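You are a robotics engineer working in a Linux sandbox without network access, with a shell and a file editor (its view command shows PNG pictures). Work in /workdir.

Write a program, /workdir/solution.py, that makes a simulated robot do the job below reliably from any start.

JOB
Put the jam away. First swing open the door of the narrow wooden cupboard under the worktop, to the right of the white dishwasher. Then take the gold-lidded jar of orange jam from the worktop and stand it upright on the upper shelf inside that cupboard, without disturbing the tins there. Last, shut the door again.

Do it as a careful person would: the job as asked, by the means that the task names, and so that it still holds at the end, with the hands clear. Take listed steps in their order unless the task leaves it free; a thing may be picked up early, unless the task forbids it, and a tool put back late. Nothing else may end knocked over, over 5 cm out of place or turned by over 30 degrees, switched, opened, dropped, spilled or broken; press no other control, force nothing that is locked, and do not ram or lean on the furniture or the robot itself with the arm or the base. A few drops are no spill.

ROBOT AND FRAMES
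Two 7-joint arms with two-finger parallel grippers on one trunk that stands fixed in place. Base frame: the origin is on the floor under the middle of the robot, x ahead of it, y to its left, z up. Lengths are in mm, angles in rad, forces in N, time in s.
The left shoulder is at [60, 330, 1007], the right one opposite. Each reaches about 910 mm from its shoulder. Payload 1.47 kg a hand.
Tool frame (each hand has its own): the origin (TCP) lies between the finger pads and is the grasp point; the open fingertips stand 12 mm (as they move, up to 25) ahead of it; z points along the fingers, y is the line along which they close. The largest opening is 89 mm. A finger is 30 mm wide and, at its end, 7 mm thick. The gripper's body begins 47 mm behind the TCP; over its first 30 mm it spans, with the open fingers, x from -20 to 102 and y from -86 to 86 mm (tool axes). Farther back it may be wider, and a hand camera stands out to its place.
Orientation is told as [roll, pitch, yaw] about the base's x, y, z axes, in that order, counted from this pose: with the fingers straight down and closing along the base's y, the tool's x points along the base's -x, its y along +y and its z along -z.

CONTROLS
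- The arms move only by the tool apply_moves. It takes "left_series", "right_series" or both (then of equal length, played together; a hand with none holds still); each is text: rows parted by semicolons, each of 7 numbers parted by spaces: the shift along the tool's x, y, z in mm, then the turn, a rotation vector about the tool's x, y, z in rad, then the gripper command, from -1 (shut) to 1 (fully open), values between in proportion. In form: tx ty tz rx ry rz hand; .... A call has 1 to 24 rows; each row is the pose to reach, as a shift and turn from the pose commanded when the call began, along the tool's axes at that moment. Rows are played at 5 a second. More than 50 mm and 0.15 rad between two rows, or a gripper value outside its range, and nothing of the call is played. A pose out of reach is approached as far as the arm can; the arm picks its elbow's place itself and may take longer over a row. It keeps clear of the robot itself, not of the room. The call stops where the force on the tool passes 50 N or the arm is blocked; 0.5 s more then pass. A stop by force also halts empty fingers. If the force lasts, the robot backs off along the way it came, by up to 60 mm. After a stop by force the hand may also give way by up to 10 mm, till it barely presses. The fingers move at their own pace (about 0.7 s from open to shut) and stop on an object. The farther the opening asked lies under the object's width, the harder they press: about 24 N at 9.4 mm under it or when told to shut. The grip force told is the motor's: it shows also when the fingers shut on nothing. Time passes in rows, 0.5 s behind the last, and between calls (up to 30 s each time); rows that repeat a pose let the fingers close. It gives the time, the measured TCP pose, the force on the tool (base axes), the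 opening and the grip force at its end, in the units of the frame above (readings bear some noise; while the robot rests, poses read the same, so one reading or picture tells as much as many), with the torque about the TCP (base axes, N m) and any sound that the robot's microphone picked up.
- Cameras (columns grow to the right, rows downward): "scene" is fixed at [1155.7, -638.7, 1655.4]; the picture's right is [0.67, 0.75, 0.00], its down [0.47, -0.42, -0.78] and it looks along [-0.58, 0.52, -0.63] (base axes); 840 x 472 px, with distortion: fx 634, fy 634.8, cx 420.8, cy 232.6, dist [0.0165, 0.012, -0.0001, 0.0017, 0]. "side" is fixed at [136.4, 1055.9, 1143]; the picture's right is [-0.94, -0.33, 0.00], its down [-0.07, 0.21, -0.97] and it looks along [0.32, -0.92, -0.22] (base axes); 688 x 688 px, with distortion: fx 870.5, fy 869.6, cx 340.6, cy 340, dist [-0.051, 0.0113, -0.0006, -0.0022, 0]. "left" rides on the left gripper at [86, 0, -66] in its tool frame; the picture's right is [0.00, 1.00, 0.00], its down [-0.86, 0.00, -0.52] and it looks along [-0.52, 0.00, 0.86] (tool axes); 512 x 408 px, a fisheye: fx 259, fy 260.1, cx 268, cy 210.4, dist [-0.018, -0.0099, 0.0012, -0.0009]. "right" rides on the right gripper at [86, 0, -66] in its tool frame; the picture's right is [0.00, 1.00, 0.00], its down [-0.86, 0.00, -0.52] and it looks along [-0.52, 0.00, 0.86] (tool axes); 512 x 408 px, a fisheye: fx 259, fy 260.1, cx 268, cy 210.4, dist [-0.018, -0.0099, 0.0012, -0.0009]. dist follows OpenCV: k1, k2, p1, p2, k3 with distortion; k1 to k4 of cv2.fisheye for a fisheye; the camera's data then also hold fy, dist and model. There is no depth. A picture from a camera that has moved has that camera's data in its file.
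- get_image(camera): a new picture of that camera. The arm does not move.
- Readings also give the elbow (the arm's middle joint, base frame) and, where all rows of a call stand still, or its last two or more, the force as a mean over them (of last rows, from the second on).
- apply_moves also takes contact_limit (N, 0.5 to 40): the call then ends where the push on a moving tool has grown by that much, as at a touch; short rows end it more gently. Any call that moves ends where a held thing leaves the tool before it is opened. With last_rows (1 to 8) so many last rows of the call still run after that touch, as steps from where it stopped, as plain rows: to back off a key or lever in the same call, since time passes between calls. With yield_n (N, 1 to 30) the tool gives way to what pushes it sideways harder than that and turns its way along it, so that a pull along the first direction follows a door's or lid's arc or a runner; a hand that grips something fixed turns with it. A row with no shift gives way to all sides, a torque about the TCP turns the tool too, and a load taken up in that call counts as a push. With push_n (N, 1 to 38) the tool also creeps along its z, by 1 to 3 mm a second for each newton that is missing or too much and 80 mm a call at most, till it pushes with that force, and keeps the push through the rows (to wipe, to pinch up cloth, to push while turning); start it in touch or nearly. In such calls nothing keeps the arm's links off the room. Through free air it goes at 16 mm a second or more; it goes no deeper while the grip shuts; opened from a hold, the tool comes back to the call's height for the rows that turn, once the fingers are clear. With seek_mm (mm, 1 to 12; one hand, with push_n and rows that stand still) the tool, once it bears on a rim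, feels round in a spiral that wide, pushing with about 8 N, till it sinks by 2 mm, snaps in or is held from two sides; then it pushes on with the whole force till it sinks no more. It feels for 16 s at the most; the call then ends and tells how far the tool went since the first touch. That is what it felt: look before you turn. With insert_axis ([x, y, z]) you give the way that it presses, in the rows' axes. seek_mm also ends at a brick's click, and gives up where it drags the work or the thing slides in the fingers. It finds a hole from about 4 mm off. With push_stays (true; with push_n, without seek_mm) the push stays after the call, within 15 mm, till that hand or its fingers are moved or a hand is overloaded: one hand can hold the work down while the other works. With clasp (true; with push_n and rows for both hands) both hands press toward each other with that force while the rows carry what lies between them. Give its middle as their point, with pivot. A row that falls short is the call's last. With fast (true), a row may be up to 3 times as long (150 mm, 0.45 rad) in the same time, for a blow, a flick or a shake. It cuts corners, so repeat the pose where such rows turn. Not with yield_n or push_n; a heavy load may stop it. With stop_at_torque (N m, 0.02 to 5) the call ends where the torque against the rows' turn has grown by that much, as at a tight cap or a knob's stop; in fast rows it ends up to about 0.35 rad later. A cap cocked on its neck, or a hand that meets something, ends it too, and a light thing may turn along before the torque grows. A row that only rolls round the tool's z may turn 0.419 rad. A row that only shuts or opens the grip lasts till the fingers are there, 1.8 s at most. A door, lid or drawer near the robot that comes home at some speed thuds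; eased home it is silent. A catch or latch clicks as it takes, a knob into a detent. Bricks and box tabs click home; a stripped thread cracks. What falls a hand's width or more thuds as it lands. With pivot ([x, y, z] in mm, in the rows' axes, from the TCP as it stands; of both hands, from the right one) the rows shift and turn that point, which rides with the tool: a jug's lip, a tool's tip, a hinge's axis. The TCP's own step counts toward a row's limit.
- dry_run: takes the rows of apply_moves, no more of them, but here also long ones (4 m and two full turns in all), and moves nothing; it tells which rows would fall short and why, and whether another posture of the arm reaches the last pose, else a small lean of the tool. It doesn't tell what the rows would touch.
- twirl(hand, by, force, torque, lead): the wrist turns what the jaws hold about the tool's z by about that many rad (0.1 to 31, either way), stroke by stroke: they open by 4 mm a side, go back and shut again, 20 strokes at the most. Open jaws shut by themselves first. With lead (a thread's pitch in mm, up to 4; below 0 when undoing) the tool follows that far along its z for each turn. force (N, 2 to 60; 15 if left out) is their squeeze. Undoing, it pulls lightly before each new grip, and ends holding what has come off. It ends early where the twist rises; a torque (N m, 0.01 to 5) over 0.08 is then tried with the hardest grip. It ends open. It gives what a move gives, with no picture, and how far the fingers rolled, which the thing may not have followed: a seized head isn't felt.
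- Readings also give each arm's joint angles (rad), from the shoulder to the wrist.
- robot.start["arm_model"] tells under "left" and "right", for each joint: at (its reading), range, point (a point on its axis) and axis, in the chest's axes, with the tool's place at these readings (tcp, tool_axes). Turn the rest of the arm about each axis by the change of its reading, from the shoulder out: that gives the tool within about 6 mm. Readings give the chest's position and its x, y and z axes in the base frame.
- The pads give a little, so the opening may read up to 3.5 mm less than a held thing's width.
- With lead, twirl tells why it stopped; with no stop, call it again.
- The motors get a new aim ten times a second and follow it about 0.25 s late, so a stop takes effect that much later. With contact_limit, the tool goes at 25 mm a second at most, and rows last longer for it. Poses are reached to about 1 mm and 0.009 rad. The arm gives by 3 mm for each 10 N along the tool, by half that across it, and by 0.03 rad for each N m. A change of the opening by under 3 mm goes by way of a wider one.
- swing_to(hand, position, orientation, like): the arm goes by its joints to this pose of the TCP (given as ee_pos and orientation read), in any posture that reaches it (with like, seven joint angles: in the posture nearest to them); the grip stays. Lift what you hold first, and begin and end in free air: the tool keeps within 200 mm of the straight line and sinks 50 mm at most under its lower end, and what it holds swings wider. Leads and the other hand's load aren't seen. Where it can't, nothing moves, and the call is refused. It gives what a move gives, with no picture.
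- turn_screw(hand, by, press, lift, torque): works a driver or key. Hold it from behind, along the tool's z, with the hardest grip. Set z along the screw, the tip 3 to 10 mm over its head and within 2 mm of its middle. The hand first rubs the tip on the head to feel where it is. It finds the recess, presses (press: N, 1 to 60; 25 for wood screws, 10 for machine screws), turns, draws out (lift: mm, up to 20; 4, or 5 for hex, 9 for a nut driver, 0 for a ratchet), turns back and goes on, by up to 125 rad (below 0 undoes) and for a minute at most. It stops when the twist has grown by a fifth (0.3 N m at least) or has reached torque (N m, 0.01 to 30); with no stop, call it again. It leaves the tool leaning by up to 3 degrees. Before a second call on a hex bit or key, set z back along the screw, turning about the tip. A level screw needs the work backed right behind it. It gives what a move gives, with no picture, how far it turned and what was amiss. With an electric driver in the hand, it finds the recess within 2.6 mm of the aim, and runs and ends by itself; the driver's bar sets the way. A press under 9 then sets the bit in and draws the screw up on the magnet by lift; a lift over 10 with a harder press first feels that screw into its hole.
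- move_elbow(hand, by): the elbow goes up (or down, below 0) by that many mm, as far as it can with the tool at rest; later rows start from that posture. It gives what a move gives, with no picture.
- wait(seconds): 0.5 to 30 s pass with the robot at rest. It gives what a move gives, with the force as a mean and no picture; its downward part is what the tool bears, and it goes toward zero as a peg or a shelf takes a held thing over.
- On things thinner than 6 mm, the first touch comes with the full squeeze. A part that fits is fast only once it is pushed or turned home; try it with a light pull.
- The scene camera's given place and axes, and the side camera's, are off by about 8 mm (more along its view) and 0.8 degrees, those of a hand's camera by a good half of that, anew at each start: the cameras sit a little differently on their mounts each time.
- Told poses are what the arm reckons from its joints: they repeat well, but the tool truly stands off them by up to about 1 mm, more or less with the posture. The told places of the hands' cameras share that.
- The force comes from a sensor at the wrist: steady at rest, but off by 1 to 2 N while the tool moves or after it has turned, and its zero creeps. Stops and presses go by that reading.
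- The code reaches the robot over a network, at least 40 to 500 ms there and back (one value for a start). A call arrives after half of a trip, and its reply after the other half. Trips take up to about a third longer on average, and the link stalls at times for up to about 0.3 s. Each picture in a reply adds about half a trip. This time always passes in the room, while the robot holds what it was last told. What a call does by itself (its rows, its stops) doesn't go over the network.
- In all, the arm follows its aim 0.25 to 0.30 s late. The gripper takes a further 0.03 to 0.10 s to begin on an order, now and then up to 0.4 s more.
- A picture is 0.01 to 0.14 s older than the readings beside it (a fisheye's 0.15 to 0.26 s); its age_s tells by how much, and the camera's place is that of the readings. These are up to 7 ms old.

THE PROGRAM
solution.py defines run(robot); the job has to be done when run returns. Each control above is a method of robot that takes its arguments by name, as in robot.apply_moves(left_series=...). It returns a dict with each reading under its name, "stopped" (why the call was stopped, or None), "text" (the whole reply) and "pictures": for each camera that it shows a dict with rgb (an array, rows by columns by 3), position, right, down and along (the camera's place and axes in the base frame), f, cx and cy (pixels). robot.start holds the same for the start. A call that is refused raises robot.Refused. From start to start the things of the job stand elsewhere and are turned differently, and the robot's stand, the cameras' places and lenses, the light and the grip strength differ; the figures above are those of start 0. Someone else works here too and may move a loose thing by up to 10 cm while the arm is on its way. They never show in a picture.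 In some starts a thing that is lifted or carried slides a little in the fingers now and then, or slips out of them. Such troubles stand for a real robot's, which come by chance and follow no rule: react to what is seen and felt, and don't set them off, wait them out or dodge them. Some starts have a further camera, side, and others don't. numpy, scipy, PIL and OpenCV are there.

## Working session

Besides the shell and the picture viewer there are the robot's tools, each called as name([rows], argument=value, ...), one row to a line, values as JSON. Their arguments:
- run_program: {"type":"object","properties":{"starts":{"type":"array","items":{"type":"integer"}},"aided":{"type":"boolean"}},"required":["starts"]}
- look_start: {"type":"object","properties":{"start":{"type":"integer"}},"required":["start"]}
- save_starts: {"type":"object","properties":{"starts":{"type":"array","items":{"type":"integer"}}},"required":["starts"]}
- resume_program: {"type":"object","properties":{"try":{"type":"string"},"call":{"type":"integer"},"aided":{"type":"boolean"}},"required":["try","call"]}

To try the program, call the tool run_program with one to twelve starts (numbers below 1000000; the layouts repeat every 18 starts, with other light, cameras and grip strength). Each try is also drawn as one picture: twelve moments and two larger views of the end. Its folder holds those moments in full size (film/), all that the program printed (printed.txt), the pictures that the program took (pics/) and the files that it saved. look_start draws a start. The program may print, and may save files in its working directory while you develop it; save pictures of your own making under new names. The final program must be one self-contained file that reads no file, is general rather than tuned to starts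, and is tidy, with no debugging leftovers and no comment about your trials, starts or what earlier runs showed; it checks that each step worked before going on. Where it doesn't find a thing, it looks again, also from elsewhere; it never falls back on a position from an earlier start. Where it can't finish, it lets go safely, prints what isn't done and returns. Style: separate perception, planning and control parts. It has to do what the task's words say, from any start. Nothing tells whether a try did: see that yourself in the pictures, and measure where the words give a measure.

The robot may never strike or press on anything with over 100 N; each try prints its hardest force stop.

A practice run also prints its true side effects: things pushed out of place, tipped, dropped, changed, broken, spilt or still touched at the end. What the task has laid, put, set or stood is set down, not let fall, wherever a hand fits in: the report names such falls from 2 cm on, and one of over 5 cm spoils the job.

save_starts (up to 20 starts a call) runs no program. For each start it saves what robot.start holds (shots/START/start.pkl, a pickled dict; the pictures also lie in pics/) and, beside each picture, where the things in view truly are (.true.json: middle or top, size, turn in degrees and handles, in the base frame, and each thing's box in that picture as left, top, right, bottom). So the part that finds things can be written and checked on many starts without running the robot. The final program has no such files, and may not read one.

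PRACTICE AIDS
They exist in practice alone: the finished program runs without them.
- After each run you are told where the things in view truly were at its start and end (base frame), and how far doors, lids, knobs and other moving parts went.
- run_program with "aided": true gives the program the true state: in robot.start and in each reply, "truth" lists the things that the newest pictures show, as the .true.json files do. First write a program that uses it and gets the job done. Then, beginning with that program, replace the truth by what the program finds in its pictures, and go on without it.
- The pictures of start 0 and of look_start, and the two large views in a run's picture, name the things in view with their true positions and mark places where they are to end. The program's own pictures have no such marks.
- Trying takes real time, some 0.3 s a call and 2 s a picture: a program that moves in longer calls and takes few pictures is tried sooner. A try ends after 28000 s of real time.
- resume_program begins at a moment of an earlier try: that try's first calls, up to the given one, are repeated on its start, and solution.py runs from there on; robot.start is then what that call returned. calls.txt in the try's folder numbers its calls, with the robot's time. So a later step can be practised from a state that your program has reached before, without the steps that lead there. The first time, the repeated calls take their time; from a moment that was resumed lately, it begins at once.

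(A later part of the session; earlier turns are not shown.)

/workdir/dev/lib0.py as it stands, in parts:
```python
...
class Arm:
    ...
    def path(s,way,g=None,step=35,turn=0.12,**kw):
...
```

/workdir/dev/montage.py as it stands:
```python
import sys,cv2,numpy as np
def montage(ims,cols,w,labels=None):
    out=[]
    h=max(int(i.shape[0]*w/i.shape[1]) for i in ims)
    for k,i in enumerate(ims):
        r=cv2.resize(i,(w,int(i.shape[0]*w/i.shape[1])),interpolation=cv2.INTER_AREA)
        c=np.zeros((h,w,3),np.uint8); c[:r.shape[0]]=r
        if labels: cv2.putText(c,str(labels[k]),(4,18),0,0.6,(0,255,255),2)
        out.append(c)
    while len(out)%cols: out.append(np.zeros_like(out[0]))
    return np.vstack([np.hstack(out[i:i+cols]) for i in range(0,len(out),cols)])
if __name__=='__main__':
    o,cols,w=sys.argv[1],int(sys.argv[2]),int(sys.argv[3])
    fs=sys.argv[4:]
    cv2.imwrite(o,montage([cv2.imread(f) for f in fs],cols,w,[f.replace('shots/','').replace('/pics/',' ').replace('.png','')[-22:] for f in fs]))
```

run_program(starts=[79903,110234,713145,320926,207059,697956,910683,746740,520229,629940,652517,364237])

```text
start 79903: the program ran to its end; ended at 257 s after 110 calls; force stops 0; side effects: none; picture: runs/029_start79903/film.png
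truly, at the start (base frame, mm): end cupboard door middle [624.0, 1.0, 509.0], turned to 0.0 degrees (shut 0.0, open 108.0); apricot jam jar middle [682.0, -51.0, 951.0], turned -57.0 degrees; lid middle [682.0, -51.0, 999.0], turned -57.0 degrees
truly, at the end (base frame, mm): end cupboard door middle [624.0, 1.0, 509.0], turned to 0.0 degrees (shut 0.0, open 108.0); apricot jam jar middle [713.0, -35.0, 570.0], turned -58.0 degrees; top end cupboard shelf top [912.0, 2.0, 519.0], turned -90.0 degrees
truly, parts that move: end cupboard door turns from 0 (shut) to 108 (open) degrees: 0 at the start, 0 to 95.3 on the way, 0 at the end; light switch rocker turns from -7 (shut) to 7 (open) degrees: 7 at the start, 7 to 7 on the way, 7 at the end; dishwasher start button slides from 0 (shut) to 2 (open) mm: -0 at the start, -0 to -0 on the way, -0 at the end; kettle switch turns from 0 (shut) to 14 (open) degrees: 0 at the start, 0 to 0 on the way, 0 at the end; kettle lid turns from 0 (shut) to 82 (open) degrees: -0 at the start, -0 to -0 on the way, -0 at the end
Done: the jar stands on the upper shelf and the door is shut.

start 110234: the program ran to its end; ended at 294 s after 115 calls; force stops 0; side effects: none; picture: runs/029_start110234/film.png
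truly, at the start (base frame, mm): end cupboard door middle [624.0, 1.0, 509.0], turned to 0.0 degrees (shut 0.0, open 108.0); apricot jam jar middle [775.0, 30.0, 951.0], turned -119.0 degrees
truly, at the end (base frame, mm): end cupboard door middle [624.0, 1.0, 509.0], turned to -0.0 degrees (shut 0.0, open 108.0); apricot jam jar middle [698.0, -111.0, 570.0], turned -160.0 degrees
truly, parts that move: end cupboard door turns from 0 (shut) to 108 (open) degrees: 0 at the start, 0 to 95.4 on the way, -0 at the end; light switch rocker turns from -7 (shut) to 7 (open) degrees: 7 at the start, 7 to 7 on the way, 7 at the end; dishwasher start button slides from 0 (shut) to 2 (open) mm: -0 at the start, -0 to -0 on the way, -0 at the end; kettle switch turns from 0 (shut) to 14 (open) degrees: 0 at the start, 0 to 0 on the way, 0 at the end; kettle lid turns from 0 (shut) to 82 (open) degrees: -0 at the start, -0 to -0 on the way, -0 at the end
Done: the jar stands on the upper shelf and the door is shut.

start 713145: the program ran to its end; ended at 294 s after 113 calls; force stops 0; side effects: none; picture: runs/029_start713145/film.png
truly, at the start (base frame, mm): end cupboard door middle [624.0, 1.0, 509.0], turned to 0.0 degrees (shut 0.0, open 108.0); apricot jam jar middle [656.0, -187.0, 951.0], turned 93.0 degrees; lid middle [656.0, -187.0, 999.0], turned 93.0 degrees
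truly, at the end (base frame, mm): end cupboard door middle [624.0, 1.0, 509.0], turned to 0.0 degrees (shut 0.0, open 108.0); apricot jam jar middle [709.0, -34.0, 570.0], turned 121.0 degrees; top end cupboard shelf top [912.0, 2.0, 519.0], turned -90.0 degrees
truly, parts that move: end cupboard door turns from 0 (shut) to 108 (open) degrees: 0 at the start, 0 to 95.3 on the way, 0 at the end; dishwasher start button slides from 0 (shut) to 2 (open) mm: -0 at the start, -0 to -0 on the way, -0 at the end; kettle switch turns from 0 (shut) to 14 (open) degrees: 0 at the start, 0 to 0 on the way, 0 at the end
Done: the jar stands on the upper shelf and the door is shut.

start 320926: the program ran to its end; ended at 260 s after 118 calls; force stops 0; side effects: none; picture: runs/029_start320926/film.png
truly, at the start (base frame, mm): end cupboard door middle [513.0, -87.0, 509.0], turned to 0.0 degrees (shut 0.0, open 108.0); apricot jam jar middle [632.0, -199.0, 951.0], turned -107.0 degrees; lid middle [632.0, -199.0, 999.0], turned -107.0 degrees
truly, at the end (base frame, mm): end cupboard door middle [513.0, -87.0, 509.0], turned to 0.0 degrees (shut 0.0, open 108.0); apricot jam jar middle [479.0, -223.0, 570.0], turned -120.0 degrees
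truly, parts that move: end cupboard door turns from 0 (shut) to 108 (open) degrees: 0 at the start, 0 to 95.5 on the way, 0 at the end; kettle switch turns from 0 (shut) to 14 (open) degrees: 0 at the start, 0 to 0 on the way, 0 at the end; dishwasher start button slides from 0 (shut) to 2 (open) mm: -0 at the start, -0 to -0 on the way, -0 at the end; kettle lid turns from 0 (shut) to 82 (open) degrees: -0 at the start, -0 to -0 on the way, -0 at the end
Done: the jar stands on the upper shelf and the door is shut.

start 207059: the program ran to its end; ended at 267 s after 118 calls; force stops 0; side effects: none; picture: runs/029_start207059/film.png
truly, at the start (base frame, mm): end cupboard door middle [513.0, -87.0, 509.0], turned to 0.0 degrees (shut 0.0, open 108.0); apricot jam jar middle [631.0, -187.0, 951.0], turned -66.0 degrees; lid middle [631.0, -187.0, 999.0], turned -66.0 degrees
truly, at the end (base frame, mm): end cupboard door middle [513.0, -87.0, 509.0], turned to -0.0 degrees (shut 0.0, open 108.0); apricot jam jar middle [510.0, -212.0, 570.0], turned -82.0 degrees
truly, parts that move: end cupboard door turns from 0 (shut) to 108 (open) degrees: 0 at the start, 0 to 95.5 on the way, -0 at the end; kettle switch turns from 0 (shut) to 14 (open) degrees: 0 at the start, 0 to 0 on the way, 0 at the end; dishwasher start button slides from 0 (shut) to 2 (open) mm: -0 at the start, -0 to -0 on the way, -0 at the end; kettle lid turns from 0 (shut) to 82 (open) degrees: -0 at the start, -0 to -0 on the way, -0 at the end
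Done: the jar stands on the upper shelf and the door is shut.

start 697956: the program ran to its end; ended at 318 s after 115 calls; force stops 0; side effects: none; picture: runs/029_start697956/film.png
truly, at the start (base frame, mm): end cupboard door middle [624.0, 1.0, 509.0], turned to 0.0 degrees (shut 0.0, open 108.0); apricot jam jar middle [719.0, -103.0, 951.0], turned -55.0 degrees; lid middle [719.0, -103.0, 999.0], turned -55.0 degrees
truly, at the end (base frame, mm): end cupboard door middle [624.0, 1.0, 509.0], turned to 0.0 degrees (shut 0.0, open 108.0); apricot jam jar middle [712.0, -90.0, 570.0], turned -45.0 degrees; top end cupboard shelf top [912.0, 2.0, 519.0], turned -90.0 degrees
truly, parts that move: end cupboard door turns from 0 (shut) to 108 (open) degrees: 0 at the start, 0 to 94.9 on the way, 0 at the end; dishwasher start button slides from 0 (shut) to 2 (open) mm: -0 at the start, -0 to -0 on the way, -0 at the end; kettle switch turns from 0 (shut) to 14 (open) degrees: 0 at the start, 0 to 0 on the way, 0 at the end; kettle lid turns from 0 (shut) to 82 (open) degrees: -0 at the start, -0 to -0 on the way, -0 at the end
Done: the jar stands on the upper shelf and the door is shut.

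start 910683: the program ran to its end; ended at 258 s after 117 calls; force stops 0; side effects: none; picture: runs/029_start910683/film.png
truly, at the start (base frame, mm): end cupboard door middle [624.0, 1.0, 509.0], turned to 0.0 degrees (shut 0.0, open 108.0); apricot jam jar middle [630.0, -136.0, 951.0], turned -108.0 degrees; lid middle [630.0, -136.0, 999.0], turned -108.0 degrees
truly, at the end (base frame, mm): end cupboard door middle [624.0, 1.0, 509.0], turned to -0.0 degrees (shut 0.0, open 108.0); apricot jam jar middle [709.0, -105.0, 570.0], turned -105.0 degrees
truly, parts that move: end cupboard door turns from 0 (shut) to 108 (open) degrees: 0 at the start, 0 to 95.3 on the way, -0 at the end; light switch rocker turns from -7 (shut) to 7 (open) degrees: 7 at the start, 7 to 7 on the way, 7 at the end; dishwasher start button slides from 0 (shut) to 2 (open) mm: -0 at the start, -0 to -0 on the way, -0 at the end; kettle switch turns from 0 (shut) to 14 (open) degrees: 0 at the start, 0 to 0 on the way, 0 at the end
Done: the jar stands on the upper shelf and the door is shut.

start 746740: the program ran to its end; ended at 337 s after 145 calls; force stops 0; side effects: none; picture: runs/029_start746740/film.png
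truly, at the start (base frame, mm): end cupboard door middle [674.0, 51.0, 509.0], turned to 0.0 degrees (shut 0.0, open 108.0); apricot jam jar middle [777.0, -69.0, 951.0], turned -39.0 degrees
truly, at the end (base frame, mm): end cupboard door middle [674.0, 51.0, 509.0], turned to 0.0 degrees (shut 0.0, open 108.0); apricot jam jar middle [761.0, 15.0, 570.0], turned -16.0 degrees; light switch rocker middle [100.0, -784.0, 1193.0], turned to 7.0 degrees (shut -7.0, open 7.0)
truly, parts that move: end cupboard door turns from 0 (shut) to 108 (open) degrees: 0 at the start, 0 to 95.5 on the way, 0 at the end; light switch rocker turns from -7 (shut) to 7 (open) degrees: 7 at the start, 7 to 7 on the way, 7 at the end; dishwasher start button slides from 0 (shut) to 2 (open) mm: -0 at the start, -0 to -0 on the way, -0 at the end; kettle switch turns from 0 (shut) to 14 (open) degrees: 0 at the start, 0 to 0 on the way, 0 at the end; kettle lid turns from 0 (shut) to 82 (open) degrees: -0 at the start, -0 to -0 on the way, -0 at the end
Backing off: the left arm stopped: what it holds slipped, and the fingers closed to 60 mm.
Done: the jar stands on the upper shelf and the door is shut.

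start 520229: the program ran to its end; ended at 296 s after 117 calls; force stops 0; side effects: none; picture: runs/029_start520229/film.png
truly, at the start (base frame, mm): end cupboard door middle [624.0, 1.0, 509.0], turned to 0.0 degrees (shut 0.0, open 108.0); apricot jam jar middle [633.0, 6.0, 951.0], turned -75.0 degrees; lid middle [633.0, 6.0, 999.0], turned -75.0 degrees
truly, at the end (base frame, mm): end cupboard door middle [624.0, 1.0, 509.0], turned to 0.0 degrees (shut 0.0, open 108.0); apricot jam jar middle [712.0, -105.0, 570.0], turned -82.0 degrees
truly, parts that move: end cupboard door turns from 0 (shut) to 108 (open) degrees: 0 at the start, 0 to 95.4 on the way, 0 at the end; dishwasher start button slides from 0 (shut) to 2 (open) mm: -0 at the start, -0 to -0 on the way, -0 at the end; kettle switch turns from 0 (shut) to 14 (open) degrees: 0 at the start, 0 to 0 on the way, 0 at the end
Done: the jar stands on the upper shelf and the door is shut.

start 629940: the program ran to its end; ended at 273 s after 115 calls; force stops 0; side effects: none; picture: runs/029_start629940/film.png
truly, at the start (base frame, mm): end cupboard door middle [654.0, -299.0, 509.0], turned to 0.0 degrees (shut 0.0, open 108.0); apricot jam jar middle [553.0, -416.0, 951.0], turned -13.0 degrees; lid middle [553.0, -416.0, 999.0], turned -13.0 degrees
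truly, at the end (base frame, mm): end cupboard door middle [654.0, -299.0, 509.0], turned to 0.0 degrees (shut 0.0, open 108.0); apricot jam jar middle [691.0, -383.0, 570.0], turned -8.0 degrees
truly, parts that move: end cupboard door turns from 0 (shut) to 108 (open) degrees: 0 at the start, 0 to 95.3 on the way, 0 at the end; dishwasher start button slides from 0 (shut) to 2 (open) mm: -0 at the start, -0 to -0 on the way, -0 at the end; kettle switch turns from 0 (shut) to 14 (open) degrees: 0 at the start, 0 to 0 on the way, 0 at the end
Done: the jar stands on the upper shelf and the door is shut.

start 652517: the program ran to its end; ended at 298 s after 128 calls; force stops 0; side effects: none; picture: runs/029_start652517/film.png
truly, at the start (base frame, mm): end cupboard door middle [513.0, -87.0, 509.0], turned to 0.0 degrees (shut 0.0, open 108.0); apricot jam jar middle [627.0, -233.0, 951.0], turned 156.0 degrees; lid middle [627.0, -233.0, 999.0], turned 156.0 degrees
truly, at the end (base frame, mm): end cupboard door middle [513.0, -87.0, 509.0], turned to 0.0 degrees (shut 0.0, open 108.0); apricot jam jar middle [487.0, -216.0, 570.0], turned 161.0 degrees
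truly, parts that move: end cupboard door turns from 0 (shut) to 108 (open) degrees: 0 at the start, 0 to 95.6 on the way, 0 at the end; kettle switch turns from 0 (shut) to 14 (open) degrees: 0 at the start, 0 to 0 on the way, 0 at the end; dishwasher start button slides from 0 (shut) to 2 (open) mm: -0 at the start, -0 to -0 on the way, -0 at the end; kettle lid turns from 0 (shut) to 82 (open) degrees: -0 at the start, -0 to -0 on the way, -0 at the end
Done: the jar stands on the upper shelf and the door is shut.

start 364237: the program ran to its end; ended at 303 s after 119 calls; force stops 0; side effects: none; picture: runs/029_start364237/film.png
truly, at the start (base frame, mm): end cupboard door middle [654.0, -299.0, 509.0], turned to 0.0 degrees (shut 0.0, open 108.0); apricot jam jar middle [552.0, -478.0, 951.0], turned 89.0 degrees; lid middle [552.0, -478.0, 999.0], turned 89.0 degrees
truly, at the end (base frame, mm): end cupboard door middle [654.0, -299.0, 509.0], turned to 0.0 degrees (shut 0.0, open 108.0); apricot jam jar middle [640.0, -434.0, 570.0], turned 81.0 degrees
truly, parts that move: end cupboard door turns from 0 (shut) to 108 (open) degrees: 0 at the start, 0 to 94.9 on the way, 0 at the end; dishwasher start button slides from 0 (shut) to 2 (open) mm: -0 at the start, -0 to -0 on the way, -0 at the end; kettle switch turns from 0 (shut) to 14 (open) degrees: 0 at the start, 0 to 0 on the way, 0 at the end; kettle lid turns from 0 (shut) to 82 (open) degrees: -0 at the start, -0 to -0 on the way, -0 at the end
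Done: the jar stands on the upper shelf and the door is shut.
```

```bash
cd /workdir && export OMP_NUM_THREADS=1; python3 dev/tins3.py runs/029* | grep -v tight | cut -d' ' -f1-4 | tr '\n' ';'; echo; cp /tmp/m.png /tmp/n.png; python3 - <<'E'
import sys,glob,cv2,numpy as np
sys.path.insert(0,'dev')
from montage import montage
rs=sorted(glob.glob('runs/028*')+glob.glob('runs/029*'))
ims=[(255*(cv2.imread(sorted(glob.glob(r+'/pics/*.png'))[-5])[:290,20:400]/255.)**.65).astype(np.uint8) for r in rs]
cv2.imwrite('/tmp/m.png',np.vstack([montage(ims,6,250,[r[5:] for r in rs]),cv2.imread('/tmp/n.png')]))
E
md5sum solution.py runs/029_start364237/solution.py; grep -nE "open\(|truth|pickle|imwrite|TODO|debug" solution.py; grep -n "print(" solution.py; cat runs/028*/printed.txt runs/029*/printed.txt | sort | uniq -c
```

```text
0 70 029_start110234 2;0 29 029_start207059 5;0 55 029_start320926 4;0 50 029_start364237 7;0 74 029_start520229 11;0 9 029_start629940 12;0 67 029_start652517 17;0 6 029_start697956 6;0 9 029_start713145 3;0 5 029_start746740 10;0 34 029_start79903 1;0 74 029_start910683 9;12 runs; fewest patches;
78eb0662a8d5d778f97d739f96c946a3  solution.py
78eb0662a8d5d778f97d739f96c946a3  runs/029_start364237/solution.py
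1194:                print(f"Backing off: {trouble}.")
1377:            print(f"Stopped: {trouble}.  Not done: {', '.join(list(steps)[done:])}.")
1379:    print("Done: the jar stands on the upper shelf and the door is shut.")
      1 Backing off: the left arm stopped: what it holds slipped, and the fingers closed to 60 mm.
      1 Backing off: the left arm stopped: what it holds slipped, and the fingers closed to 61 mm.
     24 Done: the jar stands on the upper shelf and the door is shut.
```

View /tmp/m.png

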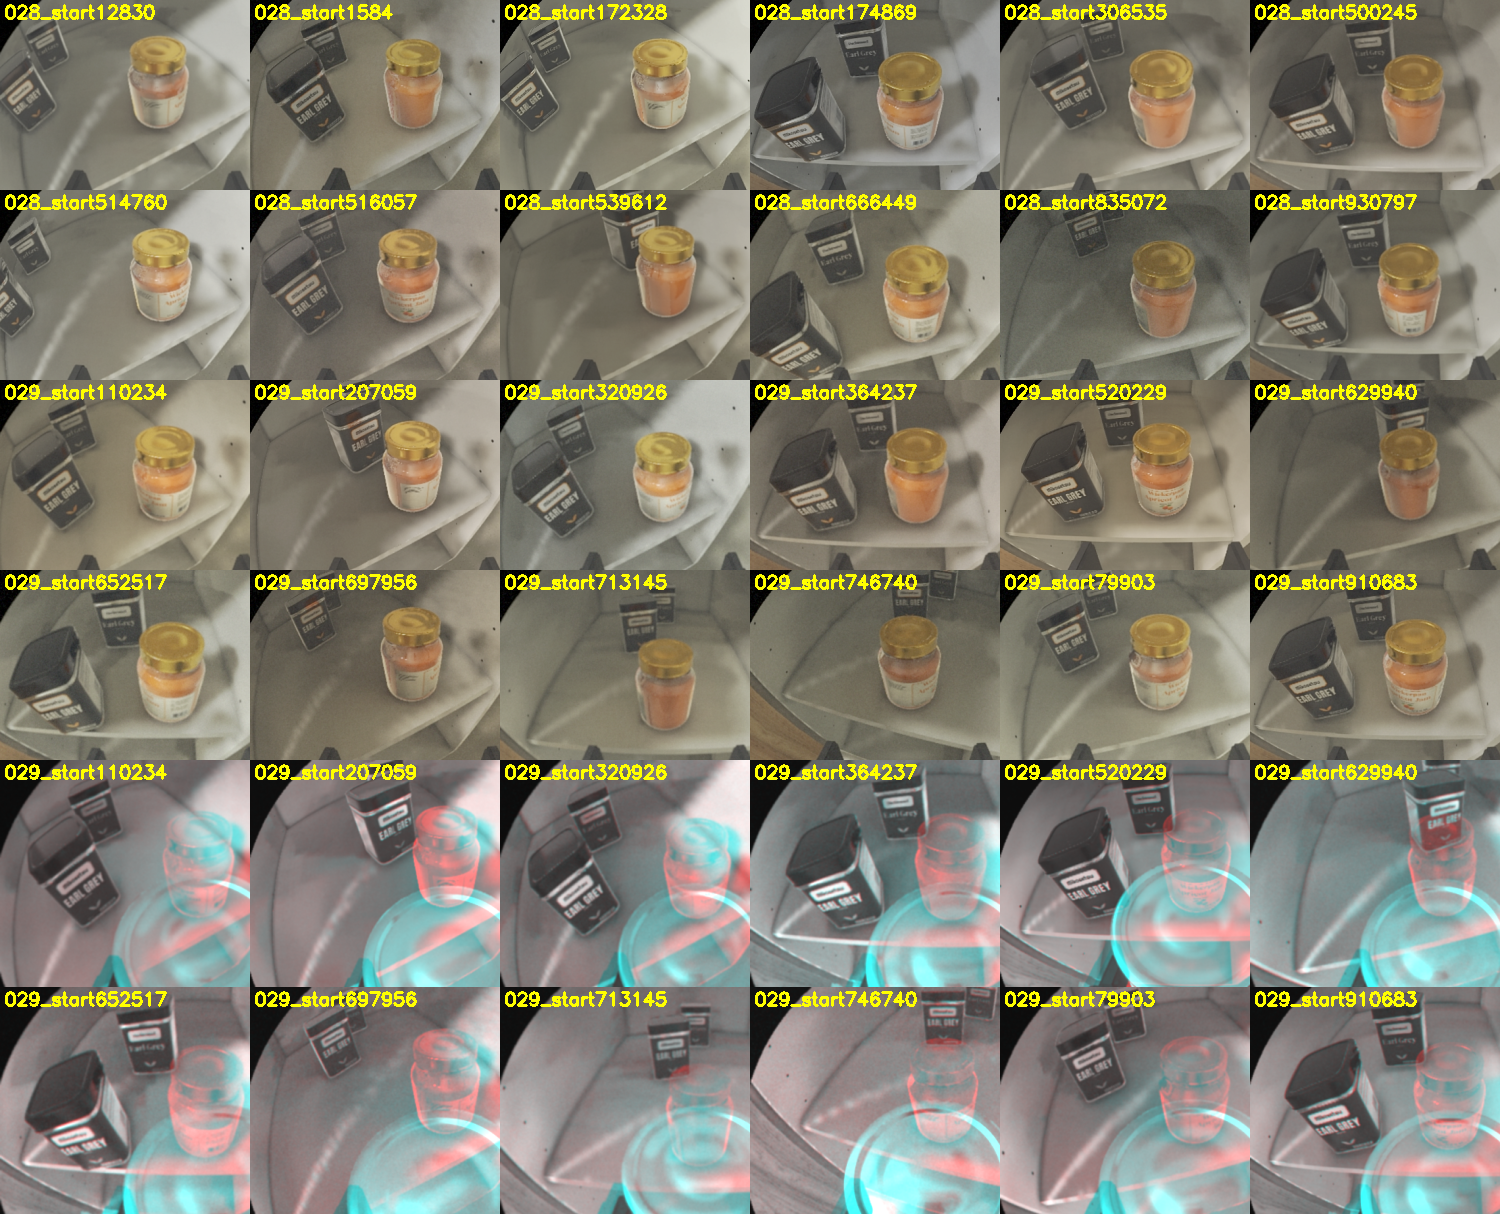

